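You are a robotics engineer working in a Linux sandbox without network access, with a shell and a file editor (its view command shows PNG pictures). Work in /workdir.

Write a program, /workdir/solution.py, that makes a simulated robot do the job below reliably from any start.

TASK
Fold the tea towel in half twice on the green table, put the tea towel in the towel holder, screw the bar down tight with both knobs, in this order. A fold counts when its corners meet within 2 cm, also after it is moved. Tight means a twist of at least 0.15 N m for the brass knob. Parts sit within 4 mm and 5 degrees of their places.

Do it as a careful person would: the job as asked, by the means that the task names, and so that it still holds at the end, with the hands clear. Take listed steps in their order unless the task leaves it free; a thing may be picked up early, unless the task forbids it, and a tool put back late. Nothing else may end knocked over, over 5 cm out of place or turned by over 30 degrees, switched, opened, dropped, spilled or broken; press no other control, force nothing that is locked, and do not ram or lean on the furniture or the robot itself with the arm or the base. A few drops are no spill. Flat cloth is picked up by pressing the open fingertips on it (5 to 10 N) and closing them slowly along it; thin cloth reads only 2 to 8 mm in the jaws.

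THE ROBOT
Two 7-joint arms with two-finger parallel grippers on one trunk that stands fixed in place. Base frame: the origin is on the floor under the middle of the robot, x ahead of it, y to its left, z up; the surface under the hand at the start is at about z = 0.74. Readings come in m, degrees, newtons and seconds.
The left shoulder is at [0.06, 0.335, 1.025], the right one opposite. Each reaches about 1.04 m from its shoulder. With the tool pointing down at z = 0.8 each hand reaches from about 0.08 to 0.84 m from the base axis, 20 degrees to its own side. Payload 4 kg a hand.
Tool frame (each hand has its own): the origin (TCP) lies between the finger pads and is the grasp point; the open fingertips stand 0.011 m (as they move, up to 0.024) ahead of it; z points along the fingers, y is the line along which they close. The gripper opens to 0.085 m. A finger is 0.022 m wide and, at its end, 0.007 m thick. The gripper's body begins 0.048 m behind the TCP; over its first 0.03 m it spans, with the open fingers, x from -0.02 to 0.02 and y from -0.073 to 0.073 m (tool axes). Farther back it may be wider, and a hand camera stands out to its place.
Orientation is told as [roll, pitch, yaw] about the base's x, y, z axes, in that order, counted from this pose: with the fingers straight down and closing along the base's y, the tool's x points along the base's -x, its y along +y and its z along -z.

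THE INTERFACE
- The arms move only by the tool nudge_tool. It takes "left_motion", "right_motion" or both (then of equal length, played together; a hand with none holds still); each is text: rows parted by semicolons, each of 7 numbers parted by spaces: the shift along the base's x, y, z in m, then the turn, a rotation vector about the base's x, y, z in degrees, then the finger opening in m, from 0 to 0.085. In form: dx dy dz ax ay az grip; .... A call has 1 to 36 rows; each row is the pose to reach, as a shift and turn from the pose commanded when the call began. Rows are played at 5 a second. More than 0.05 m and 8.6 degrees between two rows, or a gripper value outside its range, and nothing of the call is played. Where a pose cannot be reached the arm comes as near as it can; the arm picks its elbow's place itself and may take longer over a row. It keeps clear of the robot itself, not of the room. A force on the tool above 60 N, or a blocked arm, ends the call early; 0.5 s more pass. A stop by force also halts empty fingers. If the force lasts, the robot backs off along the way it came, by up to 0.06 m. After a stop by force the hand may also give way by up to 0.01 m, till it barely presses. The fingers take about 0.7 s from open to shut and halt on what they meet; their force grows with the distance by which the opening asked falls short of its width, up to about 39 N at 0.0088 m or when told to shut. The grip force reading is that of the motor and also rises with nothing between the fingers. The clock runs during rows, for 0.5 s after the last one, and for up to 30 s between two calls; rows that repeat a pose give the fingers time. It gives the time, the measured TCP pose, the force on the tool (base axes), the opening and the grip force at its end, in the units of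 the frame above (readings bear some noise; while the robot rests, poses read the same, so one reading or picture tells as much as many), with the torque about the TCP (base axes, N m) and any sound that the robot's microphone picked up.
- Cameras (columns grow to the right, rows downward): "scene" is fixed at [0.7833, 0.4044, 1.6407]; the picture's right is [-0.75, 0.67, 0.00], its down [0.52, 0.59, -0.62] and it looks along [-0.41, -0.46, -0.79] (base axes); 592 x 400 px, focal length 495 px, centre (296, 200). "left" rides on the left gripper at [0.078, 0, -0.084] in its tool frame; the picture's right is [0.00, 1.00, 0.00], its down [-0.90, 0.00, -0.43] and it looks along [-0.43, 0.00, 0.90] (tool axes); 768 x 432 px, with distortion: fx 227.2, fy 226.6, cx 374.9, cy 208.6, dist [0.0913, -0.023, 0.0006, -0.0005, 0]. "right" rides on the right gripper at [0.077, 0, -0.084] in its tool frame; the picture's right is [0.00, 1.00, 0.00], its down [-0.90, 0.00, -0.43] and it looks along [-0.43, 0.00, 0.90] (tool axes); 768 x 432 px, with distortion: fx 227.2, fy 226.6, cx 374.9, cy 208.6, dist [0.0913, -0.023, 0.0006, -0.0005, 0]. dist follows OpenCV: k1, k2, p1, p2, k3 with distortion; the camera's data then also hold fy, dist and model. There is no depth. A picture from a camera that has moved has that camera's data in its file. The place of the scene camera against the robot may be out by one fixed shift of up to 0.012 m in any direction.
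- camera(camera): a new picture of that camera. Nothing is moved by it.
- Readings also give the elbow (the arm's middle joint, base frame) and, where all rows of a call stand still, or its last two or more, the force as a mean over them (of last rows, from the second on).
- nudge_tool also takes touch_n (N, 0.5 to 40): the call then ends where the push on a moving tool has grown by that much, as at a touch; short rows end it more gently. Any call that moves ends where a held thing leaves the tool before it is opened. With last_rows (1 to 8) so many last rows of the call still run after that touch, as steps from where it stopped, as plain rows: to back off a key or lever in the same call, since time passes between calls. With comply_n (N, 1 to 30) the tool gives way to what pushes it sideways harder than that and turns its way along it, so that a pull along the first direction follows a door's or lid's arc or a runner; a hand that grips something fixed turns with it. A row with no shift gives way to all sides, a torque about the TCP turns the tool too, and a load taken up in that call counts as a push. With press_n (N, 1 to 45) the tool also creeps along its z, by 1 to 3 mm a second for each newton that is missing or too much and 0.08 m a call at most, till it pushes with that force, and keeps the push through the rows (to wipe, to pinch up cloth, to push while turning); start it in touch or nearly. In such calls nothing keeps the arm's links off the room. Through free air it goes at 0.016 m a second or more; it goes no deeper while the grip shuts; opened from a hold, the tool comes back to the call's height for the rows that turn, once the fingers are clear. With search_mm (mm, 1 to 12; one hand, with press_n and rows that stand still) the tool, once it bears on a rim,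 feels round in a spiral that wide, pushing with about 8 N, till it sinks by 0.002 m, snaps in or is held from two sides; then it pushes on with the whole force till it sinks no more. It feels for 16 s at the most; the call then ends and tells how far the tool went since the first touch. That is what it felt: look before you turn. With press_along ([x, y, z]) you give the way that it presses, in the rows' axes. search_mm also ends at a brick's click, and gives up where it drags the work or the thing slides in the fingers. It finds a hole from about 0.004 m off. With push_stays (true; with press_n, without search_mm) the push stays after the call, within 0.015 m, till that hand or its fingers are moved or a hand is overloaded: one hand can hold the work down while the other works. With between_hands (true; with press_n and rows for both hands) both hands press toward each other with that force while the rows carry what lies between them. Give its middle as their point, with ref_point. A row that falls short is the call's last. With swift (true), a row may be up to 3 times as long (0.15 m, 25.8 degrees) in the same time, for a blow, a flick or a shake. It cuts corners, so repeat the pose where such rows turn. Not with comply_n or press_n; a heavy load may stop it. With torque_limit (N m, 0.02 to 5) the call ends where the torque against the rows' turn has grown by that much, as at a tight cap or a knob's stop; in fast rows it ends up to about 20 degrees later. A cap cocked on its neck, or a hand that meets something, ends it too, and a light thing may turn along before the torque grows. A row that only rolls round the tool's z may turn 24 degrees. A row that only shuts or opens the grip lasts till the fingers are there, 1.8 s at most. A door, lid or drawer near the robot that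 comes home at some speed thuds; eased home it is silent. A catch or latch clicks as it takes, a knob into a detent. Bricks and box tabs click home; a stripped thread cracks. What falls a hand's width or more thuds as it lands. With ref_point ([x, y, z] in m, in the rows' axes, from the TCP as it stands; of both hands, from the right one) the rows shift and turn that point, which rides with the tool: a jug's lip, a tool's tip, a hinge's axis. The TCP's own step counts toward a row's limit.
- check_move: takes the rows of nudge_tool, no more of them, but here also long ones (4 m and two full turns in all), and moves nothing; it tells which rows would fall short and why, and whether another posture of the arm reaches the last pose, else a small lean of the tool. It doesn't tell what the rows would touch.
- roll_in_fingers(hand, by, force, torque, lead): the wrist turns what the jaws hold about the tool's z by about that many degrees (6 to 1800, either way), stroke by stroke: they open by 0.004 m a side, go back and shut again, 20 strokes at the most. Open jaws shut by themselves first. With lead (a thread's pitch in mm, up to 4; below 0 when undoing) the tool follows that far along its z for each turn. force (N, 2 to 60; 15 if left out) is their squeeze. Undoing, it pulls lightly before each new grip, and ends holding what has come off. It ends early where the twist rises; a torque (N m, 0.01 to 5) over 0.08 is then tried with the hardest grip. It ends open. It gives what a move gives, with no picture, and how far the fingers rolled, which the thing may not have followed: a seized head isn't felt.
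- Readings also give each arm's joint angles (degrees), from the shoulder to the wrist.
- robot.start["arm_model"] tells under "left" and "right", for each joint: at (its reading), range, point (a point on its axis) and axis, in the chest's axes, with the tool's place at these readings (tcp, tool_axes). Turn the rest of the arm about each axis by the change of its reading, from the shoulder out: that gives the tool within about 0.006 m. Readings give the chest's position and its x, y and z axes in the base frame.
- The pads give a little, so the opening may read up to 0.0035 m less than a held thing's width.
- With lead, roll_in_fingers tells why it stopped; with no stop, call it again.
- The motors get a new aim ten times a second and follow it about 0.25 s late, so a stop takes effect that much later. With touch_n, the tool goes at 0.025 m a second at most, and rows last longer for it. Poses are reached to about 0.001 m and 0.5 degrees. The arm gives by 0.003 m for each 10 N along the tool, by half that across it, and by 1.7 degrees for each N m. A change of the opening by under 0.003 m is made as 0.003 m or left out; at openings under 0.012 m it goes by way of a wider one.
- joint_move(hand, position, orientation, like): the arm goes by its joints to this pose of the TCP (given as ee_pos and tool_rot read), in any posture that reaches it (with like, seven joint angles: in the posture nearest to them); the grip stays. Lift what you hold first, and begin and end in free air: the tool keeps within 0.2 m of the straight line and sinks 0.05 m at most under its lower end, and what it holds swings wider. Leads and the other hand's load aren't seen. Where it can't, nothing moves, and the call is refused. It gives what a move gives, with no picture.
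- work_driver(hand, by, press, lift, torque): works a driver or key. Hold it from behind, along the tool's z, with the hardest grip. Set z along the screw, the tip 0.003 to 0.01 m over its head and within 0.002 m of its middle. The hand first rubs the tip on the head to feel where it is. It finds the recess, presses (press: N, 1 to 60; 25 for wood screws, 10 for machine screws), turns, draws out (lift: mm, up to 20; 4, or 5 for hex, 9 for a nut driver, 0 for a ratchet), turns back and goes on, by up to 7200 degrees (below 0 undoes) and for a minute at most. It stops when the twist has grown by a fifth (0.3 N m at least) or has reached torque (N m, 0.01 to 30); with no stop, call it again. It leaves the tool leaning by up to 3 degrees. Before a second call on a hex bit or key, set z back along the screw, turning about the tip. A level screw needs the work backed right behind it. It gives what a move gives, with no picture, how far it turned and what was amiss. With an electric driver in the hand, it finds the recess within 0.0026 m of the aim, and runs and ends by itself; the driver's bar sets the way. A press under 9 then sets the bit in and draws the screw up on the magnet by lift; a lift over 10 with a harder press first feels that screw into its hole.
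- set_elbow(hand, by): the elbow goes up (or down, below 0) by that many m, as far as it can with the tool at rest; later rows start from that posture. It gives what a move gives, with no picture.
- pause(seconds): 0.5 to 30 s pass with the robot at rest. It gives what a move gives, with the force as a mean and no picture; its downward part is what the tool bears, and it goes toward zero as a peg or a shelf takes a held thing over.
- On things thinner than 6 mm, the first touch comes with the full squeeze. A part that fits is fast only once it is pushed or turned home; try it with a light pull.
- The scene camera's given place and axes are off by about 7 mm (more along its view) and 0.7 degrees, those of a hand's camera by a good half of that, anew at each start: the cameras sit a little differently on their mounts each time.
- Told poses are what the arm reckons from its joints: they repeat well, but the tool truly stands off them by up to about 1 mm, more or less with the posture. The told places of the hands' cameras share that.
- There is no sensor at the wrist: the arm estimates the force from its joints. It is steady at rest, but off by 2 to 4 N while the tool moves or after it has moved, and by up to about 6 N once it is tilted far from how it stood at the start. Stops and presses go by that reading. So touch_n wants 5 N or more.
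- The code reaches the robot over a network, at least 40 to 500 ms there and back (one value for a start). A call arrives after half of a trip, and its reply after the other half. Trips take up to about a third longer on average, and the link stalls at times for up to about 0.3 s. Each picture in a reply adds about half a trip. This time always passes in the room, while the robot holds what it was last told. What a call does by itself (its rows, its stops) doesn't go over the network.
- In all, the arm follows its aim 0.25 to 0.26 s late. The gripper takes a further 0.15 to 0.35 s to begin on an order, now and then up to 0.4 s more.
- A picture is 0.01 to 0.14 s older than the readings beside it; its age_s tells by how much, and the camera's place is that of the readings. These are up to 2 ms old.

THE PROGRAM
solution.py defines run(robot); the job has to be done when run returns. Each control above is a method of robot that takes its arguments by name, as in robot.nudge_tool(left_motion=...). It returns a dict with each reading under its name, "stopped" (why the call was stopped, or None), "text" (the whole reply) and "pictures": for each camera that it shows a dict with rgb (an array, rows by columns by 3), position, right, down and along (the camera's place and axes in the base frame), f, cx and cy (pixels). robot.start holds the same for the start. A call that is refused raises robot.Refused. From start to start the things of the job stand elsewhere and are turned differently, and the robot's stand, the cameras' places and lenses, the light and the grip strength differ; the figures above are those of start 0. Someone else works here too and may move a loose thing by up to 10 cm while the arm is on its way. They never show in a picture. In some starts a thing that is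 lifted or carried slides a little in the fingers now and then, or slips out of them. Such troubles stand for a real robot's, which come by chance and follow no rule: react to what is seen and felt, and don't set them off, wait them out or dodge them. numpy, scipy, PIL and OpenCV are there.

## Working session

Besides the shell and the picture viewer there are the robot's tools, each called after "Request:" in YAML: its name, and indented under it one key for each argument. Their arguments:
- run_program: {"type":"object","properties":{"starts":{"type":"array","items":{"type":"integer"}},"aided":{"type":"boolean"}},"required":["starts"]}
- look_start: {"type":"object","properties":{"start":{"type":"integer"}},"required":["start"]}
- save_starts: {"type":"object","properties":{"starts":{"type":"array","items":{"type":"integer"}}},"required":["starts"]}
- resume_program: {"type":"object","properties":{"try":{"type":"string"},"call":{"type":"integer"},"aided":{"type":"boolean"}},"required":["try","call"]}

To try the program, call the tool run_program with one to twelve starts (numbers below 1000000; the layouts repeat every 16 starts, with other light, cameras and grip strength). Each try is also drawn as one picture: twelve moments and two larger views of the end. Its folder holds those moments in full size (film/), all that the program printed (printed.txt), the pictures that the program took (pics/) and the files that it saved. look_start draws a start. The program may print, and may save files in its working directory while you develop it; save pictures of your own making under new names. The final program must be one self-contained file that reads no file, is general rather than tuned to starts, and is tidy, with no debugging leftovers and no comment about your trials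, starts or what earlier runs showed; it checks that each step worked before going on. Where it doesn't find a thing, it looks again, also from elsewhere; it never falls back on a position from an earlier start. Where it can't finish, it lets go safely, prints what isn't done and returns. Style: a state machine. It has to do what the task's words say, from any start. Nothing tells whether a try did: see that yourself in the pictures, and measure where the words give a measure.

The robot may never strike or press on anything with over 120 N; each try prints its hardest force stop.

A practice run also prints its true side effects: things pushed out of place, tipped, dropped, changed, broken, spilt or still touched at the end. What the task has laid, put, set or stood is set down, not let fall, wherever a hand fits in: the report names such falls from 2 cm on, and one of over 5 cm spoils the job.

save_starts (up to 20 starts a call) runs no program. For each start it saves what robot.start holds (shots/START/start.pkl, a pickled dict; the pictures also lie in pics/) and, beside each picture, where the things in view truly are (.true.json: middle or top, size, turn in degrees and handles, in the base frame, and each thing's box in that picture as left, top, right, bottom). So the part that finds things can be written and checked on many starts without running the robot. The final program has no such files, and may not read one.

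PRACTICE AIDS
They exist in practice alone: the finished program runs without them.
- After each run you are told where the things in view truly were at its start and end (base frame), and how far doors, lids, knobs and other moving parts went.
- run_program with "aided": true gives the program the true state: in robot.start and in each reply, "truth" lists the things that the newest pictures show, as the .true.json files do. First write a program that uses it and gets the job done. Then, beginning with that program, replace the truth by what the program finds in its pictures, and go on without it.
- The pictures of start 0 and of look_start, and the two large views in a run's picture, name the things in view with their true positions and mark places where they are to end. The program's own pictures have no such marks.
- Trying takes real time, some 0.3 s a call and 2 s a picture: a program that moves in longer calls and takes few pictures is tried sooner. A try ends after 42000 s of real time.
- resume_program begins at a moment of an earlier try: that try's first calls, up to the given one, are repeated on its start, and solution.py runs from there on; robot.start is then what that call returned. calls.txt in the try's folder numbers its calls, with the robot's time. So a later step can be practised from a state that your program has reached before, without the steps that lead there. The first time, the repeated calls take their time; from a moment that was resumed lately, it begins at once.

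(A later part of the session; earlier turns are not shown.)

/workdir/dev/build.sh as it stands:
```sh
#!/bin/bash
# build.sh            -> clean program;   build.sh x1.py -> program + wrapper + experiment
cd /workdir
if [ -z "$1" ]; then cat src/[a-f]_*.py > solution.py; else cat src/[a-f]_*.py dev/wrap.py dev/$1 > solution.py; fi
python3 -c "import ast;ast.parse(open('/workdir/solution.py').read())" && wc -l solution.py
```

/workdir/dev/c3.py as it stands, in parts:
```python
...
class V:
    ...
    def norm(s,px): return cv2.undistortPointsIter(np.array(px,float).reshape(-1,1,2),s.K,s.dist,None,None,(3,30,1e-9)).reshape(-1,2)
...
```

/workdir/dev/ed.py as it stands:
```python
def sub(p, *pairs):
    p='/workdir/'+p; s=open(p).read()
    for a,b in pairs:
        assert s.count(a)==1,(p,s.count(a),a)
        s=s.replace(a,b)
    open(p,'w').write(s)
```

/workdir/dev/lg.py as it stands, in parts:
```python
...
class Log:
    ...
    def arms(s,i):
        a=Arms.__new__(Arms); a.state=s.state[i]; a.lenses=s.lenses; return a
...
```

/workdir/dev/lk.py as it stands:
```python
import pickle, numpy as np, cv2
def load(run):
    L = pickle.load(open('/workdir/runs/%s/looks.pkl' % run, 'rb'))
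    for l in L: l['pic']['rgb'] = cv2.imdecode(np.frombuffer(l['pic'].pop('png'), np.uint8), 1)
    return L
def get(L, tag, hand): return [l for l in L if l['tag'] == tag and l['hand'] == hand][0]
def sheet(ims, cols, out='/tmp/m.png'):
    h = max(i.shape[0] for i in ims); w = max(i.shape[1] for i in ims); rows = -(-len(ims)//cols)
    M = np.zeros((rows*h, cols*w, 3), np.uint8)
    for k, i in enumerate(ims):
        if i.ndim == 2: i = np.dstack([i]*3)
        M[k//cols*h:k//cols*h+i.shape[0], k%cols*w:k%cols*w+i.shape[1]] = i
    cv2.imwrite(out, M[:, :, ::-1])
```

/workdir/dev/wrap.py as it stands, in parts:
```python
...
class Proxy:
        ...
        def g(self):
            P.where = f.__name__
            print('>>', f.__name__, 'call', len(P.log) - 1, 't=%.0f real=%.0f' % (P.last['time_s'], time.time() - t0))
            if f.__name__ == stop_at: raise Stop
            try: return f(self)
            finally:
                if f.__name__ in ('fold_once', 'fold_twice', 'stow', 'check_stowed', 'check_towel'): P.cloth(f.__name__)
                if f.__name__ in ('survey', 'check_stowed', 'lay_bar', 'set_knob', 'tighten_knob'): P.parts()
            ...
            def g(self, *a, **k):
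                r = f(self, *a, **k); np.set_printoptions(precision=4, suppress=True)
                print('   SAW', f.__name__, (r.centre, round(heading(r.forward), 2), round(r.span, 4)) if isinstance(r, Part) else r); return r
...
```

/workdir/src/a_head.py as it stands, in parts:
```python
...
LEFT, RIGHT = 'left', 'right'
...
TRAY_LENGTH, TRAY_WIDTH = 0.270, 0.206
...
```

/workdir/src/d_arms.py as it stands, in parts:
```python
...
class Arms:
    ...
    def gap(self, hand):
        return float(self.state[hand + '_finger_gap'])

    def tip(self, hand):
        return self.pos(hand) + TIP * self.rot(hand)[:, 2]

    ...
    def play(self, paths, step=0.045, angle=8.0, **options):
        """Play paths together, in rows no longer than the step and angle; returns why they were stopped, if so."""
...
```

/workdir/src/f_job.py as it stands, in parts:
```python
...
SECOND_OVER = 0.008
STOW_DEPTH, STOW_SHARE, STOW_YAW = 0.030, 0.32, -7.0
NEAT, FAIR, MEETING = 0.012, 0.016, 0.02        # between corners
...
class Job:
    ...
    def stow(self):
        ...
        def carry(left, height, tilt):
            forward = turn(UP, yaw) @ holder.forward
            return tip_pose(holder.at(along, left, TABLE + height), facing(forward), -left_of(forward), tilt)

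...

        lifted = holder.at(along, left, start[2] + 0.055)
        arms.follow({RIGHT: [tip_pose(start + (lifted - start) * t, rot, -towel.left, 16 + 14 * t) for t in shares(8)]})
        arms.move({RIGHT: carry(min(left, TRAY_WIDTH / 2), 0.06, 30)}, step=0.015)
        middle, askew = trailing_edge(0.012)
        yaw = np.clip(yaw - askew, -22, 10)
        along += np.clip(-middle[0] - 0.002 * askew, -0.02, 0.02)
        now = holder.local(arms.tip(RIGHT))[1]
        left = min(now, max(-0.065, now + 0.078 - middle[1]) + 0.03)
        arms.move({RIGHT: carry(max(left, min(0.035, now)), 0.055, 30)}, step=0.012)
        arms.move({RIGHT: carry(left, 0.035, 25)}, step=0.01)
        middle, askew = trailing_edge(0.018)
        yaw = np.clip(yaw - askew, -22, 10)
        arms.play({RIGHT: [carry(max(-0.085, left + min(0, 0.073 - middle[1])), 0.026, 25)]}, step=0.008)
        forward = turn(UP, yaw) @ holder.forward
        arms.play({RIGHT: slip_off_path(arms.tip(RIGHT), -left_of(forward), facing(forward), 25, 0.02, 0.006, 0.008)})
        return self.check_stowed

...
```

View /tmp/m.png

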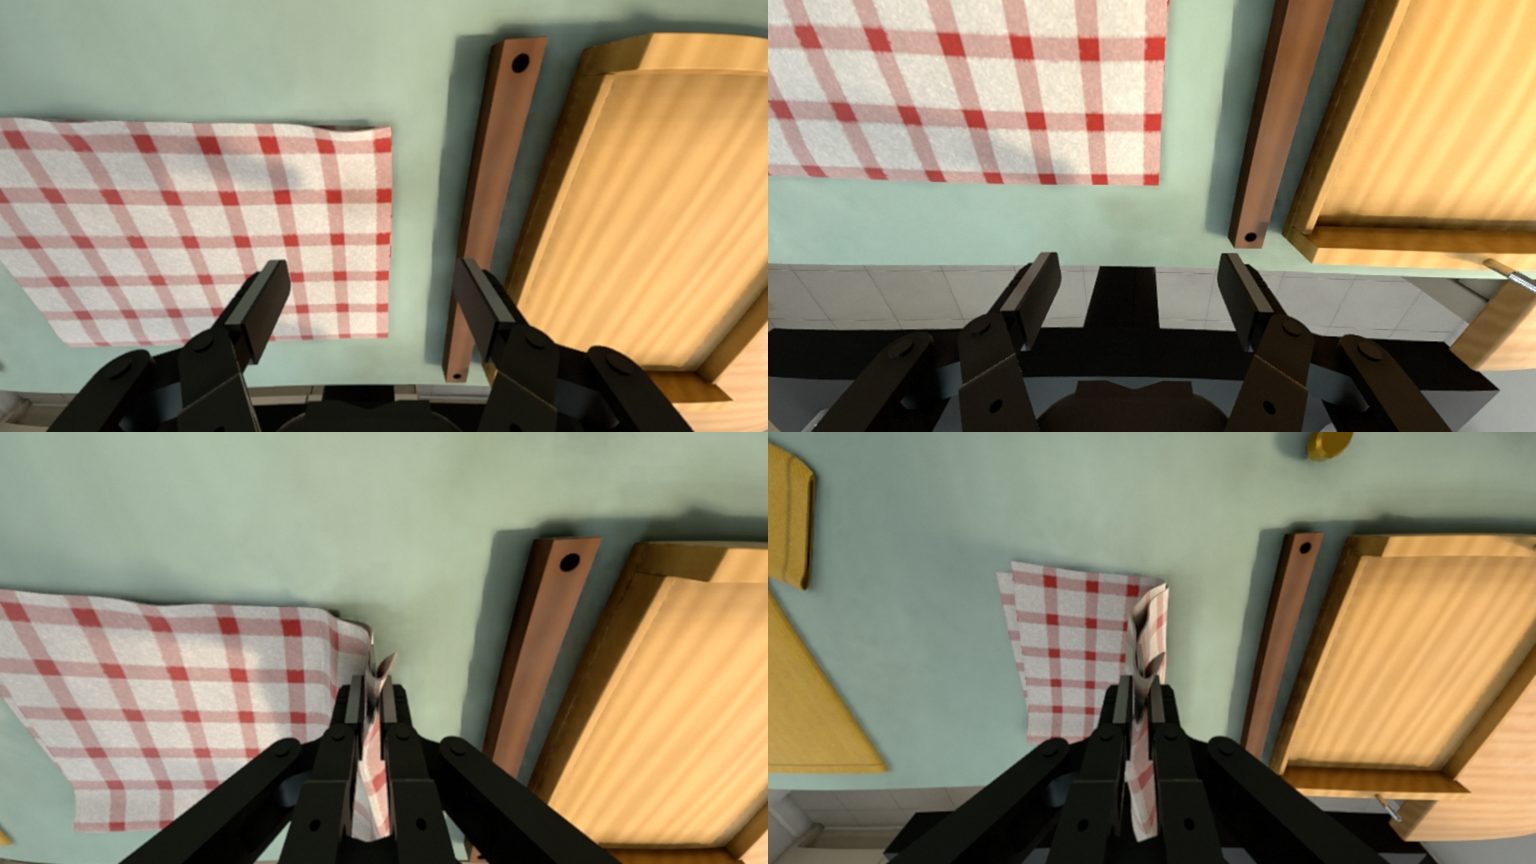

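```bash
cd /workdir; cat > /tmp/e.py <<'E'
exec(open('/workdir/dev/ed.py').read())
sub('src/f_job.py',
("""        left = min(now, max(-0.065, now + 0.078 - middle[1]) + 0.03)
""","""        farthest = STOW_DEPTH - TRAY_WIDTH / 2 - 0.01
        left = min(now, max(farthest + 0.02, now + STOW_EDGE + 0.005 - middle[1]) + 0.03)
"""),
("""        arms.play({RIGHT: [carry(max(-0.085, left + min(0, 0.073 - middle[1])), 0.026, 25)]}, step=0.008)
""","""        left += min(0, STOW_EDGE - middle[1] - 0.001 * max(0, askew))
        arms.play({RIGHT: [carry(max(farthest, left), 0.026, 25)]}, step=0.008)
"""),
("STOW_DEPTH, STOW_SHARE, STOW_YAW = 0.030, 0.32, -7.0","STOW_DEPTH, STOW_SHARE, STOW_YAW, STOW_EDGE = 0.038, 0.38, -5.0, 0.067"))
E
python3 /tmp/e.py; cat > dev/x3.py <<'E'
def setup(v, P):
    global STOW_DEPTH, STOW_SHARE, STOW_YAW
    STOW_DEPTH, STOW_SHARE, STOW_YAW = [(0.038, 0.38, -5), (0.046, 0.38, -5), (0.038, 0.46, -2), (0.046, 0.46, -2)][v % 4]
    print('variant', v, STOW_DEPTH, STOW_SHARE)
    return 'lay_bar'
E
dev/build.sh; python3 dev/mock.py | tail -5; dev/build.sh x3.py
```

```text
1606 solution.py
>> tighten_knob t=246 cpu=77
>> set_knob t=462 cpu=77
>> tighten_knob t=508 cpu=92
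The job is done.
END t 731.5999999999979 calls 267 [ 0.51486 -0.26488  0.778  ] [array([ 0.37314   , -0.26476   ,  0.79400063]), array([ 0.65715, -0.26473,  0.794  ])] [ 0.51501 -0.27128] 2
1684 solution.py
```

Request:
run_program:
  starts: [0,1,2,3,4,5,6,7,8,9,11,32]
  aided: true

```text
start 0: the program ran to its end; ended at 334 s after 150 calls; force stops 0; side effects: none; picture: runs/027_start0/film.png
truly, at the start (base frame, m): tea towel middle [0.585, 0.08, 0.741], its own corners [[0.802, -0.074, 0.741], [0.804, 0.237, 0.741], [0.366, 0.238, 0.741], [0.367, -0.077, 0.742]], 99% lying open; green table top [0.675, 0.29, 0.74], turned 90.0 degrees; towel holder top [0.515, -0.265, 0.748], turned -180.0 degrees; holder bar middle [0.5, -0.097, 0.748], turned -179.0 degrees; brass knob middle [0.718, -0.122, 0.749], turned 95.0 degrees; brass knob middle [0.749, -0.182, 0.749], turned 97.0 degrees; towel holder middle [0.515, -0.265, 0.772], turned -180.0 degrees
truly, at the end (base frame, m): tea towel middle [0.516, -0.264, 0.752], its own corners [[0.618, -0.195, 0.755], [0.617, -0.191, 0.749], [0.617, -0.189, 0.751], [0.619, -0.186, 0.754]], 26% lying open; green table top [0.675, 0.29, 0.74], turned 90.0 degrees; towel holder top [0.515, -0.265, 0.748], turned -180.0 degrees; holder bar middle [0.5, -0.097, 0.748], turned -179.0 degrees; brass knob middle [0.718, -0.122, 0.749], turned 95.0 degrees; brass knob middle [0.749, -0.182, 0.749], turned 97.0 degrees; towel holder middle [0.515, -0.265, 0.772], turned -180.0 degrees; yellow t-shirt middle [0.601, 0.53, 0.742], its own corners (two of the hem, then the upper outer ends) [[0.369, 0.364, 0.742], [0.369, 0.697, 0.742], [0.716, 0.783, 0.743], [0.716, 0.278, 0.743]], the middle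 of its top edge [0.804, 0.53, 0.742], 100% lying open

start 1: the program ran to its end; ended at 332 s after 141 calls; force stops 0; side effects: none; picture: runs/027_start1/film.png
truly, at the start (base frame, m): tea towel middle [0.585, 0.08, 0.741], its own corners [[0.802, -0.074, 0.741], [0.804, 0.237, 0.741], [0.366, 0.238, 0.741], [0.367, -0.077, 0.742]], 99% lying open; green table top [0.675, 0.29, 0.74], turned 90.0 degrees; towel holder top [0.515, -0.265, 0.748], turned -180.0 degrees; holder bar middle [0.517, -0.117, 0.748], turned 177.0 degrees; brass knob middle [0.743, -0.156, 0.749], turned 117.0 degrees; brass knob middle [0.714, -0.248, 0.749], turned 73.0 degrees; towel holder middle [0.515, -0.265, 0.772], turned -180.0 degrees
truly, at the end (base frame, m): tea towel middle [0.517, -0.259, 0.753], its own corners [[0.61, -0.186, 0.757], [0.61, -0.174, 0.749], [0.61, -0.174, 0.751], [0.611, -0.174, 0.758]], 25% lying open; green table top [0.675, 0.29, 0.74], turned 90.0 degrees; towel holder top [0.515, -0.265, 0.748], turned -180.0 degrees; holder bar middle [0.517, -0.117, 0.748], turned 177.0 degrees; brass knob middle [0.743, -0.156, 0.749], turned 117.0 degrees; brass knob middle [0.714, -0.248, 0.749], turned 73.0 degrees; towel holder middle [0.515, -0.265, 0.772], turned -180.0 degrees; yellow t-shirt middle [0.601, 0.53, 0.742], its own corners (two of the hem, then the upper outer ends) [[0.369, 0.364, 0.742], [0.369, 0.697, 0.742], [0.716, 0.783, 0.743], [0.716, 0.278, 0.743]], the middle of its top edge [0.804, 0.53, 0.742], 100% lying open; filter leaflet middle [0.648, -0.15, 0.533], turned -90.0 degrees

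start 2: the program ran to its end; ended at 323 s after 166 calls; force stops 0; side effects: none; picture: runs/027_start2/film.png
truly, at the start (base frame, m): tea towel middle [0.585, 0.08, 0.741], its own corners [[0.802, -0.074, 0.741], [0.804, 0.237, 0.741], [0.366, 0.238, 0.741], [0.367, -0.077, 0.742]], 99% lying open; green table top [0.675, 0.29, 0.74], turned 90.0 degrees; towel holder top [0.515, -0.265, 0.748], turned -180.0 degrees; holder bar middle [0.543, -0.095, 0.748], turned -180.0 degrees; brass knob middle [0.77, -0.172, 0.749], turned 67.0 degrees; brass knob middle [0.745, -0.125, 0.749], turned 75.0 degrees; towel holder middle [0.515, -0.265, 0.772], turned -180.0 degrees
truly, at the end (base frame, m): tea towel middle [0.516, -0.265, 0.752], its own corners [[0.62, -0.194, 0.754], [0.611, -0.185, 0.749], [0.614, -0.186, 0.75], [0.616, -0.181, 0.754]], 26% lying open; green table top [0.675, 0.29, 0.74], turned 90.0 degrees; towel holder top [0.515, -0.265, 0.748], turned -180.0 degrees; holder bar middle [0.543, -0.095, 0.748], turned -180.0 degrees; brass knob middle [0.77, -0.172, 0.749], turned 67.0 degrees; brass knob middle [0.745, -0.125, 0.749], turned 75.0 degrees; towel holder middle [0.515, -0.265, 0.772], turned -180.0 degrees; yellow t-shirt middle [0.601, 0.53, 0.742], its own corners (two of the hem, then the upper outer ends) [[0.369, 0.364, 0.742], [0.369, 0.697, 0.742], [0.716, 0.783, 0.743], [0.716, 0.278, 0.743]], the middle of its top edge [0.804, 0.53, 0.742], 100% lying open

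start 3: the program ran to its end; ended at 296 s after 150 calls; force stops 0; side effects: none; picture: runs/027_start3/film.png
truly, at the start (base frame, m): tea towel middle [0.585, 0.08, 0.741], its own corners [[0.802, -0.074, 0.741], [0.804, 0.237, 0.741], [0.366, 0.238, 0.741], [0.367, -0.077, 0.742]], 99% lying open; green table top [0.675, 0.29, 0.74], turned 90.0 degrees; towel holder top [0.515, -0.265, 0.748], turned -180.0 degrees; holder bar middle [0.512, -0.113, 0.748], turned 174.0 degrees; brass knob middle [0.746, -0.096, 0.749], turned 69.0 degrees; brass knob middle [0.712, -0.143, 0.749], turned 83.0 degrees; towel holder middle [0.515, -0.265, 0.772], turned -180.0 degrees; yellow t-shirt middle [0.601, 0.53, 0.742], its own corners (two of the hem, then the upper outer ends) [[0.369, 0.364, 0.742], [0.369, 0.697, 0.742], [0.716, 0.783, 0.743], [0.716, 0.278, 0.743]], the middle of its top edge [0.804, 0.53, 0.742], 100% lying open
truly, at the end (base frame, m): tea towel middle [0.515, -0.256, 0.754], its own corners [[0.606, -0.172, 0.756], [0.608, -0.182, 0.749], [0.609, -0.181, 0.751], [0.604, -0.163, 0.755]], 25% lying open; green table top [0.675, 0.29, 0.74], turned 90.0 degrees; towel holder top [0.515, -0.265, 0.748], turned -180.0 degrees; holder bar middle [0.512, -0.113, 0.748], turned 174.0 degrees; brass knob middle [0.746, -0.096, 0.749], turned 69.0 degrees; brass knob middle [0.712, -0.143, 0.749], turned 83.0 degrees; towel holder middle [0.515, -0.265, 0.772], turned -180.0 degrees; yellow t-shirt middle [0.601, 0.53, 0.742], its own corners (two of the hem, then the upper outer ends) [[0.369, 0.364, 0.742], [0.369, 0.697, 0.742], [0.716, 0.783, 0.743], [0.716, 0.278, 0.743]], the middle of its top edge [0.804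, 0.53, 0.742], 100% lying open

start 4: the program ran to its end; ended at 307 s after 141 calls; force stops 0; side effects: none; picture: runs/027_start4/film.png
truly, at the start (base frame, m): tea towel middle [0.585, 0.08, 0.741], its own corners [[0.802, -0.074, 0.741], [0.804, 0.237, 0.741], [0.366, 0.238, 0.741], [0.367, -0.077, 0.742]], 99% lying open; green table top [0.675, 0.29, 0.74], turned 90.0 degrees; towel holder top [0.515, -0.265, 0.748], turned -180.0 degrees; holder bar middle [0.514, -0.119, 0.748], turned -178.0 degrees; brass knob middle [0.726, -0.111, 0.749], turned 80.0 degrees; brass knob middle [0.754, -0.249, 0.749], turned 66.0 degrees; towel holder middle [0.515, -0.265, 0.772], turned -180.0 degrees
truly, at the end (base frame, m): tea towel middle [0.518, -0.26, 0.751], its own corners [[0.619, -0.187, 0.755], [0.618, -0.184, 0.749], [0.62, -0.183, 0.751], [0.62, -0.178, 0.754]], 27% lying open; green table top [0.675, 0.29, 0.74], turned 90.0 degrees; towel holder top [0.515, -0.265, 0.748], turned -180.0 degrees; holder bar middle [0.514, -0.119, 0.748], turned -178.0 degrees; brass knob middle [0.726, -0.111, 0.749], turned 80.0 degrees; brass knob middle [0.754, -0.249, 0.749], turned 66.0 degrees; towel holder middle [0.515, -0.265, 0.772], turned -180.0 degrees; yellow t-shirt middle [0.601, 0.53, 0.742], its own corners (two of the hem, then the upper outer ends) [[0.369, 0.364, 0.742], [0.369, 0.697, 0.742], [0.716, 0.783, 0.743], [0.716, 0.278, 0.743]], the middle of its top edge [0.804, 0.53, 0.742], 100% lying open; filter leaflet middle [0.648, -0.15, 0.533], turned -90.0 degrees

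start 5: the program ran to its end; ended at 317 s after 151 calls; force stops 0; side effects: none; picture: runs/027_start5/film.png
truly, at the start (base frame, m): tea towel middle [0.585, 0.08, 0.741], its own corners [[0.802, -0.074, 0.741], [0.804, 0.237, 0.741], [0.366, 0.238, 0.741], [0.367, -0.077, 0.742]], 99% lying open; green table top [0.675, 0.29, 0.74], turned 90.0 degrees; towel holder top [0.515, -0.265, 0.748], turned -180.0 degrees; holder bar middle [0.515, -0.109, 0.748], turned -176.0 degrees; brass knob middle [0.759, -0.148, 0.749], turned 118.0 degrees; brass knob middle [0.72, -0.228, 0.749], turned 94.0 degrees; towel holder middle [0.515, -0.265, 0.772], turned -180.0 degrees
truly, at the end (base frame, m): tea towel middle [0.513, -0.261, 0.753], its own corners [[0.608, -0.186, 0.755], [0.601, -0.178, 0.749], [0.604, -0.178, 0.751], [0.607, -0.175, 0.755]], 25% lying open; green table top [0.675, 0.29, 0.74], turned 90.0 degrees; towel holder top [0.515, -0.265, 0.748], turned -180.0 degrees; holder bar middle [0.515, -0.109, 0.748], turned -176.0 degrees; brass knob middle [0.759, -0.148, 0.749], turned 118.0 degrees; brass knob middle [0.72, -0.228, 0.749], turned 94.0 degrees; towel holder middle [0.515, -0.265, 0.772], turned -180.0 degrees; yellow t-shirt middle [0.601, 0.53, 0.742], its own corners (two of the hem, then the upper outer ends) [[0.369, 0.364, 0.742], [0.369, 0.697, 0.742], [0.716, 0.783, 0.743], [0.716, 0.278, 0.743]], the middle of its top edge [0.804, 0.53, 0.742], 100% lying open

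start 6: the program ran to its end; ended at 321 s after 150 calls; force stops 0; side effects: none; picture: runs/027_start6/film.png
truly, at the start (base frame, m): tea towel middle [0.585, 0.08, 0.741], its own corners [[0.802, -0.075, 0.741], [0.804, 0.236, 0.741], [0.366, 0.237, 0.741], [0.367, -0.077, 0.742]], 99% lying open; green table top [0.675, 0.29, 0.74], turned 90.0 degrees; towel holder top [0.515, -0.265, 0.748], turned -180.0 degrees; holder bar middle [0.595, -0.1, 0.748], turned 180.0 degrees; brass knob middle [0.758, -0.15, 0.749], turned 63.0 degrees; brass knob middle [0.765, -0.226, 0.749], turned 62.0 degrees; towel holder middle [0.515, -0.265, 0.772], turned -180.0 degrees
truly, at the end (base frame, m): tea towel middle [0.513, -0.261, 0.752], its own corners [[0.609, -0.177, 0.756], [0.61, -0.187, 0.749], [0.61, -0.177, 0.751], [0.612, -0.172, 0.754]], 26% lying open; green table top [0.675, 0.29, 0.74], turned 90.0 degrees; towel holder top [0.515, -0.265, 0.748], turned -180.0 degrees; holder bar middle [0.595, -0.1, 0.748], turned 180.0 degrees; brass knob middle [0.758, -0.15, 0.749], turned 63.0 degrees; brass knob middle [0.765, -0.226, 0.749], turned 62.0 degrees; towel holder middle [0.515, -0.265, 0.772], turned -180.0 degrees; yellow t-shirt middle [0.601, 0.53, 0.742], its own corners (two of the hem, then the upper outer ends) [[0.37, 0.363, 0.742], [0.37, 0.696, 0.742], [0.716, 0.782, 0.743], [0.716, 0.278, 0.743]], the middle of its top edge [0.804, 0.53, 0.742], 100% lying open; filter leaflet middle [0.648, -0.15, 0.533], turned -90.0 degrees

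start 7: the program ran to its end; ended at 326 s after 161 calls; force stops 0; side effects: none; picture: runs/027_start7/film.png
truly, at the start (base frame, m): tea towel middle [0.585, 0.08, 0.741], its own corners [[0.802, -0.074, 0.741], [0.804, 0.237, 0.741], [0.366, 0.238, 0.741], [0.367, -0.077, 0.742]], 99% lying open; green table top [0.675, 0.29, 0.74], turned 90.0 degrees; towel holder top [0.515, -0.265, 0.748], turned -180.0 degrees; holder bar middle [0.5, -0.105, 0.748], turned -176.0 degrees; brass knob middle [0.695, -0.098, 0.749], turned 69.0 degrees; brass knob middle [0.712, -0.163, 0.749], turned 119.0 degrees; towel holder middle [0.515, -0.265, 0.772], turned -180.0 degrees
truly, at the end (base frame, m): tea towel middle [0.517, -0.259, 0.751], its own corners [[0.617, -0.187, 0.756], [0.619, -0.184, 0.749], [0.618, -0.183, 0.75], [0.619, -0.179, 0.755]], 27% lying open; green table top [0.675, 0.29, 0.74], turned 90.0 degrees; towel holder top [0.515, -0.265, 0.748], turned -180.0 degrees; holder bar middle [0.5, -0.105, 0.748], turned -176.0 degrees; brass knob middle [0.695, -0.098, 0.749], turned 69.0 degrees; brass knob middle [0.712, -0.163, 0.749], turned 119.0 degrees; towel holder middle [0.515, -0.265, 0.772], turned -180.0 degrees; yellow t-shirt middle [0.601, 0.53, 0.742], its own corners (two of the hem, then the upper outer ends) [[0.369, 0.364, 0.742], [0.369, 0.697, 0.742], [0.716, 0.783, 0.743], [0.716, 0.278, 0.743]], the middle of its top edge [0.804, 0.53, 0.742], 100% lying open

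start 8: the program ran to its end; ended at 335 s after 144 calls; force stops 0; side effects: none; picture: runs/027_start8/film.png
truly, at the start (base frame, m): tea towel middle [0.585, 0.08, 0.741], its own corners [[0.802, -0.074, 0.741], [0.804, 0.237, 0.741], [0.366, 0.238, 0.741], [0.367, -0.077, 0.742]], 99% lying open; green table top [0.675, 0.29, 0.74], turned 90.0 degrees; towel holder top [0.515, -0.265, 0.748], turned -180.0 degrees; holder bar middle [0.523, -0.123, 0.748], turned -177.0 degrees; brass knob middle [0.709, -0.113, 0.749], turned 72.0 degrees; brass knob middle [0.7, -0.247, 0.749], turned 90.0 degrees; towel holder middle [0.515, -0.265, 0.772], turned -180.0 degrees
truly, at the end (base frame, m): tea towel middle [0.514, -0.262, 0.752], its own corners [[0.606, -0.179, 0.755], [0.606, -0.182, 0.749], [0.603, -0.172, 0.75], [0.605, -0.17, 0.755]], 26% lying open; green table top [0.675, 0.29, 0.74], turned 90.0 degrees; towel holder top [0.515, -0.265, 0.748], turned -180.0 degrees; holder bar middle [0.523, -0.123, 0.748], turned -177.0 degrees; brass knob middle [0.709, -0.113, 0.749], turned 72.0 degrees; brass knob middle [0.7, -0.247, 0.749], turned 90.0 degrees; towel holder middle [0.515, -0.265, 0.772], turned -180.0 degrees; yellow t-shirt middle [0.601, 0.53, 0.742], its own corners (two of the hem, then the upper outer ends) [[0.369, 0.364, 0.742], [0.369, 0.697, 0.742], [0.716, 0.783, 0.743], [0.716, 0.278, 0.743]], the middle of its top edge [0.804, 0.53, 0.742], 100% lying open

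start 9: the program ran to its end; ended at 277 s after 149 calls; force stops 0; side effects: none; picture: runs/027_start9/film.png
truly, at the start (base frame, m): tea towel middle [0.585, 0.08, 0.741], its own corners [[0.802, -0.074, 0.741], [0.804, 0.237, 0.741], [0.366, 0.238, 0.741], [0.367, -0.077, 0.742]], 99% lying open; green table top [0.675, 0.29, 0.74], turned 90.0 degrees; towel holder top [0.515, -0.265, 0.748], turned -180.0 degrees; holder bar middle [0.51, -0.115, 0.748], turned 176.0 degrees; brass knob middle [0.697, -0.125, 0.749], turned 91.0 degrees; brass knob middle [0.704, -0.26, 0.749], turned 120.0 degrees; towel holder middle [0.515, -0.265, 0.772], turned -180.0 degrees
truly, at the end (base frame, m): tea towel middle [0.52, -0.254, 0.753], its own corners [[0.62, -0.178, 0.765], [0.618, -0.183, 0.749], [0.617, -0.173, 0.751], [0.621, -0.167, 0.756]], 26% lying open; green table top [0.675, 0.29, 0.74], turned 90.0 degrees; towel holder top [0.515, -0.265, 0.748], turned -180.0 degrees; holder bar middle [0.51, -0.115, 0.748], turned 176.0 degrees; brass knob middle [0.697, -0.125, 0.749], turned 91.0 degrees; brass knob middle [0.704, -0.26, 0.749], turned 120.0 degrees; towel holder middle [0.515, -0.265, 0.772], turned -180.0 degrees; yellow t-shirt middle [0.601, 0.53, 0.742], its own corners (two of the hem, then the upper outer ends) [[0.369, 0.364, 0.742], [0.369, 0.697, 0.742], [0.716, 0.783, 0.743], [0.716, 0.278, 0.743]], the middle of its top edge [0.804, 0.53, 0.742], 100% lying open

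start 11: the program ran to its end; ended at 275 s after 141 calls; force stops 0; side effects: none; picture: runs/027_start11/film.png
truly, at the start (base frame, m): tea towel middle [0.585, 0.08, 0.741], its own corners [[0.802, -0.075, 0.741], [0.804, 0.236, 0.741], [0.366, 0.237, 0.741], [0.367, -0.077, 0.742]], 99% lying open; green table top [0.675, 0.29, 0.74], turned 90.0 degrees; towel holder top [0.515, -0.265, 0.748], turned -180.0 degrees; holder bar middle [0.497, -0.12, 0.748], turned 176.0 degrees; brass knob middle [0.702, -0.129, 0.749], turned 77.0 degrees; brass knob middle [0.727, -0.228, 0.749], turned 67.0 degrees; towel holder middle [0.515, -0.265, 0.772], turned -180.0 degrees
truly, at the end (base frame, m): tea towel middle [0.514, -0.259, 0.753], its own corners [[0.61, -0.186, 0.755], [0.606, -0.181, 0.749], [0.607, -0.179, 0.751], [0.608, -0.175, 0.755]], 25% lying open; green table top [0.675, 0.29, 0.74], turned 90.0 degrees; towel holder top [0.515, -0.265, 0.748], turned -180.0 degrees; holder bar middle [0.497, -0.12, 0.748], turned 176.0 degrees; brass knob middle [0.702, -0.129, 0.749], turned 77.0 degrees; brass knob middle [0.727, -0.228, 0.749], turned 67.0 degrees; towel holder middle [0.515, -0.265, 0.772], turned -180.0 degrees; yellow t-shirt middle [0.601, 0.53, 0.742], its own corners (two of the hem, then the upper outer ends) [[0.37, 0.363, 0.742], [0.37, 0.696, 0.742], [0.716, 0.782, 0.743], [0.716, 0.278, 0.743]], the middle of its top edge [0.804, 0.53, 0.742], 100% lying open

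start 32: the program ran to its end; ended at 296 s after 150 calls; force stops 0; side effects: none; picture: runs/027_start32/film.png
truly, at the start (base frame, m): tea towel middle [0.585, 0.08, 0.741], its own corners [[0.802, -0.074, 0.741], [0.804, 0.237, 0.741], [0.366, 0.238, 0.741], [0.367, -0.077, 0.742]], 99% lying open; green table top [0.675, 0.29, 0.74], turned 90.0 degrees; towel holder top [0.515, -0.265, 0.748], turned -180.0 degrees; holder bar middle [0.5, -0.097, 0.748], turned -179.0 degrees; brass knob middle [0.718, -0.122, 0.749], turned 95.0 degrees; brass knob middle [0.749, -0.182, 0.749], turned 97.0 degrees; towel holder middle [0.515, -0.265, 0.772], turned -180.0 degrees
truly, at the end (base frame, m): tea towel middle [0.517, -0.265, 0.753], its own corners [[0.62, -0.195, 0.754], [0.619, -0.197, 0.749], [0.62, -0.195, 0.751], [0.623, -0.187, 0.752]], 26% lying open; green table top [0.675, 0.29, 0.74], turned 90.0 degrees; towel holder top [0.515, -0.265, 0.748], turned -180.0 degrees; holder bar middle [0.5, -0.097, 0.748], turned -179.0 degrees; brass knob middle [0.718, -0.122, 0.749], turned 95.0 degrees; brass knob middle [0.749, -0.182, 0.749], turned 97.0 degrees; towel holder middle [0.515, -0.265, 0.772], turned -180.0 degrees; yellow t-shirt middle [0.601, 0.53, 0.742], its own corners (two of the hem, then the upper outer ends) [[0.369, 0.364, 0.742], [0.369, 0.697, 0.742], [0.716, 0.783, 0.743], [0.716, 0.278, 0.743]], the middle of its top edge [0.804, 0.53, 0.742], 100% lying open
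```

```bash
cd /workdir; cat > dev/sq.py <<'E'
import sys,re,glob
exec(open('/workdir/dev/lg.py').read())
import itertools
def corners(g,i):
    for j in range(i,-1,-1):
        o=g.L[j][2]; T=o.get('truth') if isinstance(o,dict) else None
        if T:
            T=T['things'] if isinstance(T,dict) else T
            for t in T:
                if t['name']=='tea towel' and 'own_corners' in t: return np.array(t['own_corners'])
def rel(c): return ' '.join('%3d,%3d'%tuple(r) for r in (1000*(c[[2,3,0]]-c[1]))[:,:2].round())+' m%2d'%round(1000*max(np.linalg.norm(a-b) for a,b in itertools.combinations(c,2)))
if __name__=='__main__':
  for d in sorted(glob.glob('/workdir/runs/%s_start*'%sys.argv[1]),key=lambda d:int(d.split('start')[1])):
    run=d.split('/')[-1]; g=Log(run); txt=open(d+'/printed.txt').read()
    st=[i for i,l in enumerate(g.L) if l[3]=='stow']
    if not st: print(run,'no stow'); continue
    nud=[i for i in st if g.L[i][0]=='nudge_tool']
    k=[n for n,i in enumerate(nud) if 'press_n' in g.L[i][1]][0]
    gaps=[round(1000*g.L[i][2]['right_finger_gap'],1) for i in nud[k+1:k+4]]
    end=[i for i,l in enumerate(g.L) if l[3]=='check_stowed'][-1]
    c=corners(g,st[-1])
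    print(run[4:].ljust(8),re.search('variant (.*)',txt).group(1).ljust(14),'pre',rel(corners(g,st[0])),'| pinch',rel(corners(g,nud[k+1])),gaps,'| stow',rel(c),'y%d'%(1000*(c[1,1]+.265)),'| end',rel(corners(g,end)),re.findall(r'After step 3.*?(\d+) mm',txt), re.findall(r'^\w+: .*',txt,re.M))
E
python3 dev/sq.py 027
```

```text
start0   0 0.038 0.38   pre   0,  1   2,  5  -2, -4 m10 | pinch   0,  2   2,  5  -4, -7 m13 [5.1, 2.9, 2.9] | stow   0,  2   2,  4   0,-10 m14 y74 | end   0,  2   2,  5   1, -4 m 9 ['8'] []
start1   1 0.046 0.38   pre   1, -1   3,  0  -6, -8 m14 | pinch   2, -1   3,  0  -6, -9 m13 [13.2, 3.2, 3.2] | stow   1, -1   1, -2   1,-31 m31 y91 | end   0,  0   1,  0   0,-12 m14 ['11'] []
start2   2 0.038 0.46   pre   2, -1   8, -1   7, -9 m12 | pinch   3, -2   8, -1   6,-13 m15 [7.6, 3.2, 3.2] | stow   3, -2   7, -2  16,-38 m42 y80 | end   3, -1   5,  4   9, -9 m14 ['15'] []
start3   3 0.046 0.46   pre   1,  1   4,  3   0, -5 m 9 | pinch   2,  0   5,  2  -1,-12 m15 [3.3, 3.3, 3.3] | stow   1,  0   4,  1   8,-28 m30 y83 | end   1,  1  -4, 19  -2, 10 m20 ['11'] []
start4   4 0.038 0.38   pre   2,  1   2, -1   0,-10 m12 | pinch   2,  0   2, -2  -6,-21 m24 [4.4, 2.4, 2.4] | stow   1, -1   2, -2  -2,-36 m37 y81 | end   2,  1   2,  6   1, -3 m 9 ['9'] []
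start5   5 0.046 0.38   pre   2, -1   7,  0   6, -9 m13 | pinch   2,  0   6,  0   5, -9 m12 [15.2, 3.2, 3.2] | stow   3,  0   6,  1   4,-16 m18 y87 | end   3,  0   6,  3   7, -8 m12 ['11'] []
start6   6 0.038 0.46   pre   2,  1   5,  2   2, -6 m 9 | pinch   1,  1   4,  2  -1,-11 m14 [3.1, 3.1, 3.1] | stow   2, -1   5,  0   1,-27 m28 y78 | end   0, 10   2, 15  -1, 10 m16 ['8'] []
start7   7 0.046 0.46   pre  -2,  2  -1,  6  -5, -3 m10 | pinch  -1,  3   0,  7 -10,-16 m25 [4.7, 2.8, 2.8] | stow  -1,  0  -1,  3  -9,-32 m36 y81 | end  -1,  1   0,  5  -2, -3 m 8 ['8'] []
start8   8 0.038 0.38   pre   1,  1   4,  2   0, -5 m 9 | pinch   1,  1   4,  2  -3,-11 m15 [3.3, 3.3, 3.3] | stow   2, -3   4, -3   8,-32 m34 y83 | end  -3, 10  -1, 12   0,  3 m13 ['11'] []
start9   9 0.046 0.38   pre   0,  0   4,  3  -1, -6 m10 | pinch   0,  1   4,  2  -3, -9 m13 [3.9, 3.1, 3.1] | stow   0,  0   4,  0   0,-29 m30 y82 | end  -1, 10   3, 16   2,  5 m18 ['9'] []
start11  11 0.046 0.46  pre   1,  3   3,  4  -2, -4 m11 | pinch   1,  3   4,  4  -4,-12 m18 [2.9, 2.9, 2.9] | stow   1,  0   3,  1  13,-33 m36 y84 | end   1,  2   2,  6   4, -5 m11 ['11'] []
start32  6 0.038 0.46   pre   1,  2   6, 20   0, 12 m21 | pinch   1,  2   7, 19  -4, 10 m21 [3.6, 3.1, 3.1] | stow   1,  2   3,  9  -5, -6 m17 y68 | end   1,  2   4, 10   1,  2 m11 ['9'] []
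```

```bash
cd /workdir; cat > /tmp/a.py <<'E'
import sys; sys.argv=['x']
exec(open('/workdir/dev/sq.py').read().split("if __name__")[0])
for s in (0,1,2,3,4,5,8,9):
    g=Log('027_start%d'%s); print('start',s)
    nud=[i for i,l in enumerate(g.L) if l[3]=='stow' and l[0]=='nudge_tool']
    k=[n for n,i in enumerate(nud) if 'press_n' in g.L[i][1]][0]
    for i in nud[k:]:
        if 'right_motion' not in g.L[i][1]: continue
        a=g.arms(i); c=corners(g,i)
        print('  ',i,'tip',(1000*(a.tip(RIGHT)-[.515,-.265,.74])).round().astype(int),'g%.1f'%(1000*a.gap(RIGHT)),'c1',(1000*(c[1]-[.515,-.265,.74])).round().astype(int),rel(c),'z',(1000*(c[[2,3,0],2]-c[1,2])).round().astype(int))
E
python3 /tmp/a.py
```

```text
start 0
   111 tip [-26 289  -1] g50.9 c1 [114 430   1]   0,  1   2,  5  -2, -4 m10 z [2 5 6]
   112 tip [-23 312   4] g5.1 c1 [119 429   1]   0,  2   2,  5  -4, -7 m13 z [2 4 5]
   113 tip [-29 261  54] g2.9 c1 [ 97 372   1]   0,  2   0,  5  -6, -6 m13 z [1 5 6]
   114 tip [-27 103  60] g2.9 c1 [ 95 228   1]  -1,  3   0,  6  -5, -7 m15 z [1 2 7]
   118 tip [-23  35  55] g2.9 c1 [107 154   9]   0,  3   1,  7  -4, -7 m15 z [ 4  9 12]
   119 tip [-22 -25  35] g2.9 c1 [103 102  19]   0,  1   1,  4  -2, -7 m13 z [4 8 2]
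   123 tip [-23 -60  26] g3.2 c1 [102  74   9]   0,  2   1,  4  -2,-10 m14 z [2 7 6]
   124 tip [-24 -66 125] g20.0 c1 [102  74   9]   0,  2   2,  4   0,-10 m14 z [2 7 6]
start 1
   94 tip [-35 292  -3] g59.6 c1 [109 425   1]   2, -1   3,  0  -6, -8 m14 z [ 1 10 10]
   95 tip [-31 315   3] g13.2 c1 [116 425   1]   2, -1   3,  0  -6, -9 m13 z [1 9 8]
   96 tip [-30 268  53] g3.2 c1 [ 98 393   1]   2, -1   2,  1  -5,-21 m23 z [1 7 8]
   97 tip [-29 104  60] g3.2 c1 [ 90 243   1]   2, -1   2,  0  -2,-25 m26 z [1 8 5]
   101 tip [-30  36  54] g3.2 c1 [104 164  17]   1, -1   1,  0  -4,-25 m27 z [ 1  5 10]
   102 tip [-32 -16  36] g3.2 c1 [ 99 113  32]   1, -2   1, -3   0,-22 m26 z [  1   5 -12]
   106 tip [-31 -56  26] g3.6 c1 [95 93  9]   1, -2   2, -3   1,-31 m32 z [2 9 6]
   107 tip [-33 -62 125] g19.6 c1 [95 91  9]   1, -1   1, -2   1,-31 m31 z [1 9 5]
start 2
   111 tip [-11 293  -1] g51.2 c1 [106 437   1]   2, -1   8,  0   7, -9 m12 z [1 4 5]
   112 tip [ -8 315   5] g7.6 c1 [112 442   1]   3, -2   8, -1   6,-13 m15 z [1 4 5]
   113 tip [-11 264  55] g3.2 c1 [ 96 390   1]   3, -2   7, -1   6,-24 m25 z [1 5 5]
   114 tip [ -9 103  59] g3.2 c1 [ 96 240   1]   2, -2   6,  0  11,-31 m35 z [ 1  3 13]
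   118 tip [-10  35  55] g3.2 c1 [102 171  18]   2, -2   5, -1  11,-35 m37 z [2 5 4]
   119 tip [-10 -25  35] g3.2 c1 [ 96 113  32]   2, -1   5, -1  15,-30 m37 z [  0   3 -16]
   123 tip [ -9 -68  26] g3.2 c1 [96 81  9]   3, -3   6, -2  16,-39 m42 z [2 6 4]
   124 tip [-10 -74 127] g20.0 c1 [96 80  9]   3, -2   7, -2  16,-38 m42 z [2 6 5]
start 3
   103 tip [ -5 297  -2] g59.1 c1 [109 437   1]   1,  1   4,  3   0, -5 m 9 z [2 5 6]
   104 tip [ -3 323   3] g3.3 c1 [116 444   1]   2,  0   5,  2  -1,-12 m15 z [2 5 5]
   105 tip [ -8 273  55] g3.3 c1 [100 383   1]   2,  1   4,  3  -1,-17 m21 z [2 5 5]
   106 tip [ -6 104  59] g3.3 c1 [103 220   1]   1,  1   4,  3   2,-22 m25 z [2 3 6]
   110 tip [-1 36 55] g3.3 c1 [105 162  16]   2,  1   4,  2   3,-24 m26 z [ 2  5 10]
   111 tip [  0 -15  35] g3.3 c1 [100 115  30]   2,  0   4, -5   6,-23 m25 z [ 2  9 -8]
   115 tip [ -1 -60  25] g3.3 c1 [93 83  9]   1,  0   4,  0   8,-28 m30 z [1 7 5]
   116 tip [ -1 -66 127] g20.1 c1 [93 83  9]   1,  0   4,  1   8,-28 m30 z [1 7 5]
start 4
   94 tip [-20 288  -1] g50.8 c1 [112 433   1]   2,  0   2, -2   0,-11 m13 z [2 5 6]
   95 tip [-18 310   5] g4.4 c1 [120 442   1]   2,  0   2, -2  -6,-21 m24 z [ 2  6 11]
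   96 tip [-26 260  54] g2.4 c1 [109 386   1]   2,  0   2, -1  -8,-28 m30 z [2 6 6]
   97 tip [-25 103  60] g2.4 c1 [112 232   1]   1,  1   2, -1  -8,-31 m34 z [2 5 8]
   101 tip [-26  36  55] g2.4 c1 [110 173  14]   2,  1   2,  0  -6,-33 m36 z [ 2  9 11]
   102 tip [-26 -25  36] g2.4 c1 [106 114  30]   2, -1   2, -4  -4,-30 m32 z [  2   6 -11]
   106 tip [-25 -70  25] g2.4 c1 [103  81   9]   2,  0   3, -2  -3,-36 m37 z [2 8 7]
   107 tip [-26 -76 125] g20.1 c1 [104  81   9]   1, -1   2, -2  -2,-36 m37 z [2 7 7]
start 5
   109 tip [-34 297  -3] g60.0 c1 [109 434   1]   2, -1   7,  0   6, -9 m13 z [1 7 7]
   110 tip [-31 320   4] g15.2 c1 [116 435   1]   2,  0   6,  0   5, -9 m12 z [1 6 7]
   111 tip [-34 273  54] g3.2 c1 [ 90 388   1]   3, -1   5,  1   2,-13 m14 z [2 6 6]
   112 tip [-33 103  59] g3.2 c1 [ 80 233   1]   3,  0   5,  2   3,-12 m14 z [2 3 6]
   116 tip [-34  34  56] g3.2 c1 [ 99 143   8]   3,  1   6,  3   2,-11 m21 z [ 4  9 18]
   117 tip [-33 -11  34] g3.2 c1 [ 95 109  29]   2, -1   4,  0   2,-10 m13 z [ 2  5 -3]
   121 tip [-33 -46  27] g3.6 c1 [87 90  9]   2,  0   4,  1   2,-14 m15 z [2 7 6]
   122 tip [-35 -54 126] g20.4 c1 [86 87  9]   3,  0   6,  1   4,-16 m18 z [2 7 6]
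start 8
   97 tip [-22 287   0] g50.8 c1 [113 431   1]   1,  1   4,  2   0, -5 m 9 z [2 6 7]
   98 tip [-19 309   5] g3.3 c1 [119 431   1]   1,  1   4,  2  -3,-11 m15 z [2 6 6]
   99 tip [-27 259  56] g3.3 c1 [ 86 385   1]   1,  2   3,  3  -1,-14 m17 z [2 6 5]
   100 tip [-23 104  60] g3.3 c1 [ 78 245   1]   0,  1   2,  3   5,-23 m26 z [2 7 5]
   104 tip [-21  36  55] g3.3 c1 [100 168  17]   0,  0   2,  0   2,-28 m29 z [2 4 6]
   105 tip [-21 -20  35] g3.3 c1 [ 91 117  33]   1, -1   3, -7   6,-24 m27 z [  1   9 -12]
   109 tip [-21 -65  26] g3.3 c1 [91 83  9]   2, -3   4, -3   7,-32 m34 z [2 8 8]
   110 tip [-23 -70 126] g20.5 c1 [91 83  9]   2, -3   4, -3   8,-32 m34 z [2 8 8]
start 9
   94 tip [-17 294  -3] g59.5 c1 [111 437   1]   0,  0   4,  3  -1, -5 m 9 z [2 7 7]
   95 tip [-16 320   2] g3.9 c1 [121 435   1]   0,  1   4,  2  -3, -9 m13 z [2 6 6]
   96 tip [-23 270  54] g3.1 c1 [106 371   1]   1,  0   5,  2  -4,-16 m20 z [2 6 8]
   97 tip [-22 103  59] g3.1 c1 [100 219   1]   0,  1   5,  3  -2,-22 m27 z [ 2  3 10]
   101 tip [-18  36  55] g3.1 c1 [109 154  17]   1,  0   4,  1  -3,-26 m30 z [ 1  3 13]
   102 tip [-18 -15  35] g3.1 c1 [106 106  26]   0,  0   4,  0  -1,-23 m26 z [ 1  4 -8]
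   106 tip [-17 -52  26] g3.1 c1 [103  83   9]   1,  0   5,  0   0,-29 m30 z [2 8 6]
   107 tip [-17 -57 126] g20.3 c1 [104  82   9]   0,  0   4,  0   0,-29 m30 z [2 8 6]
```

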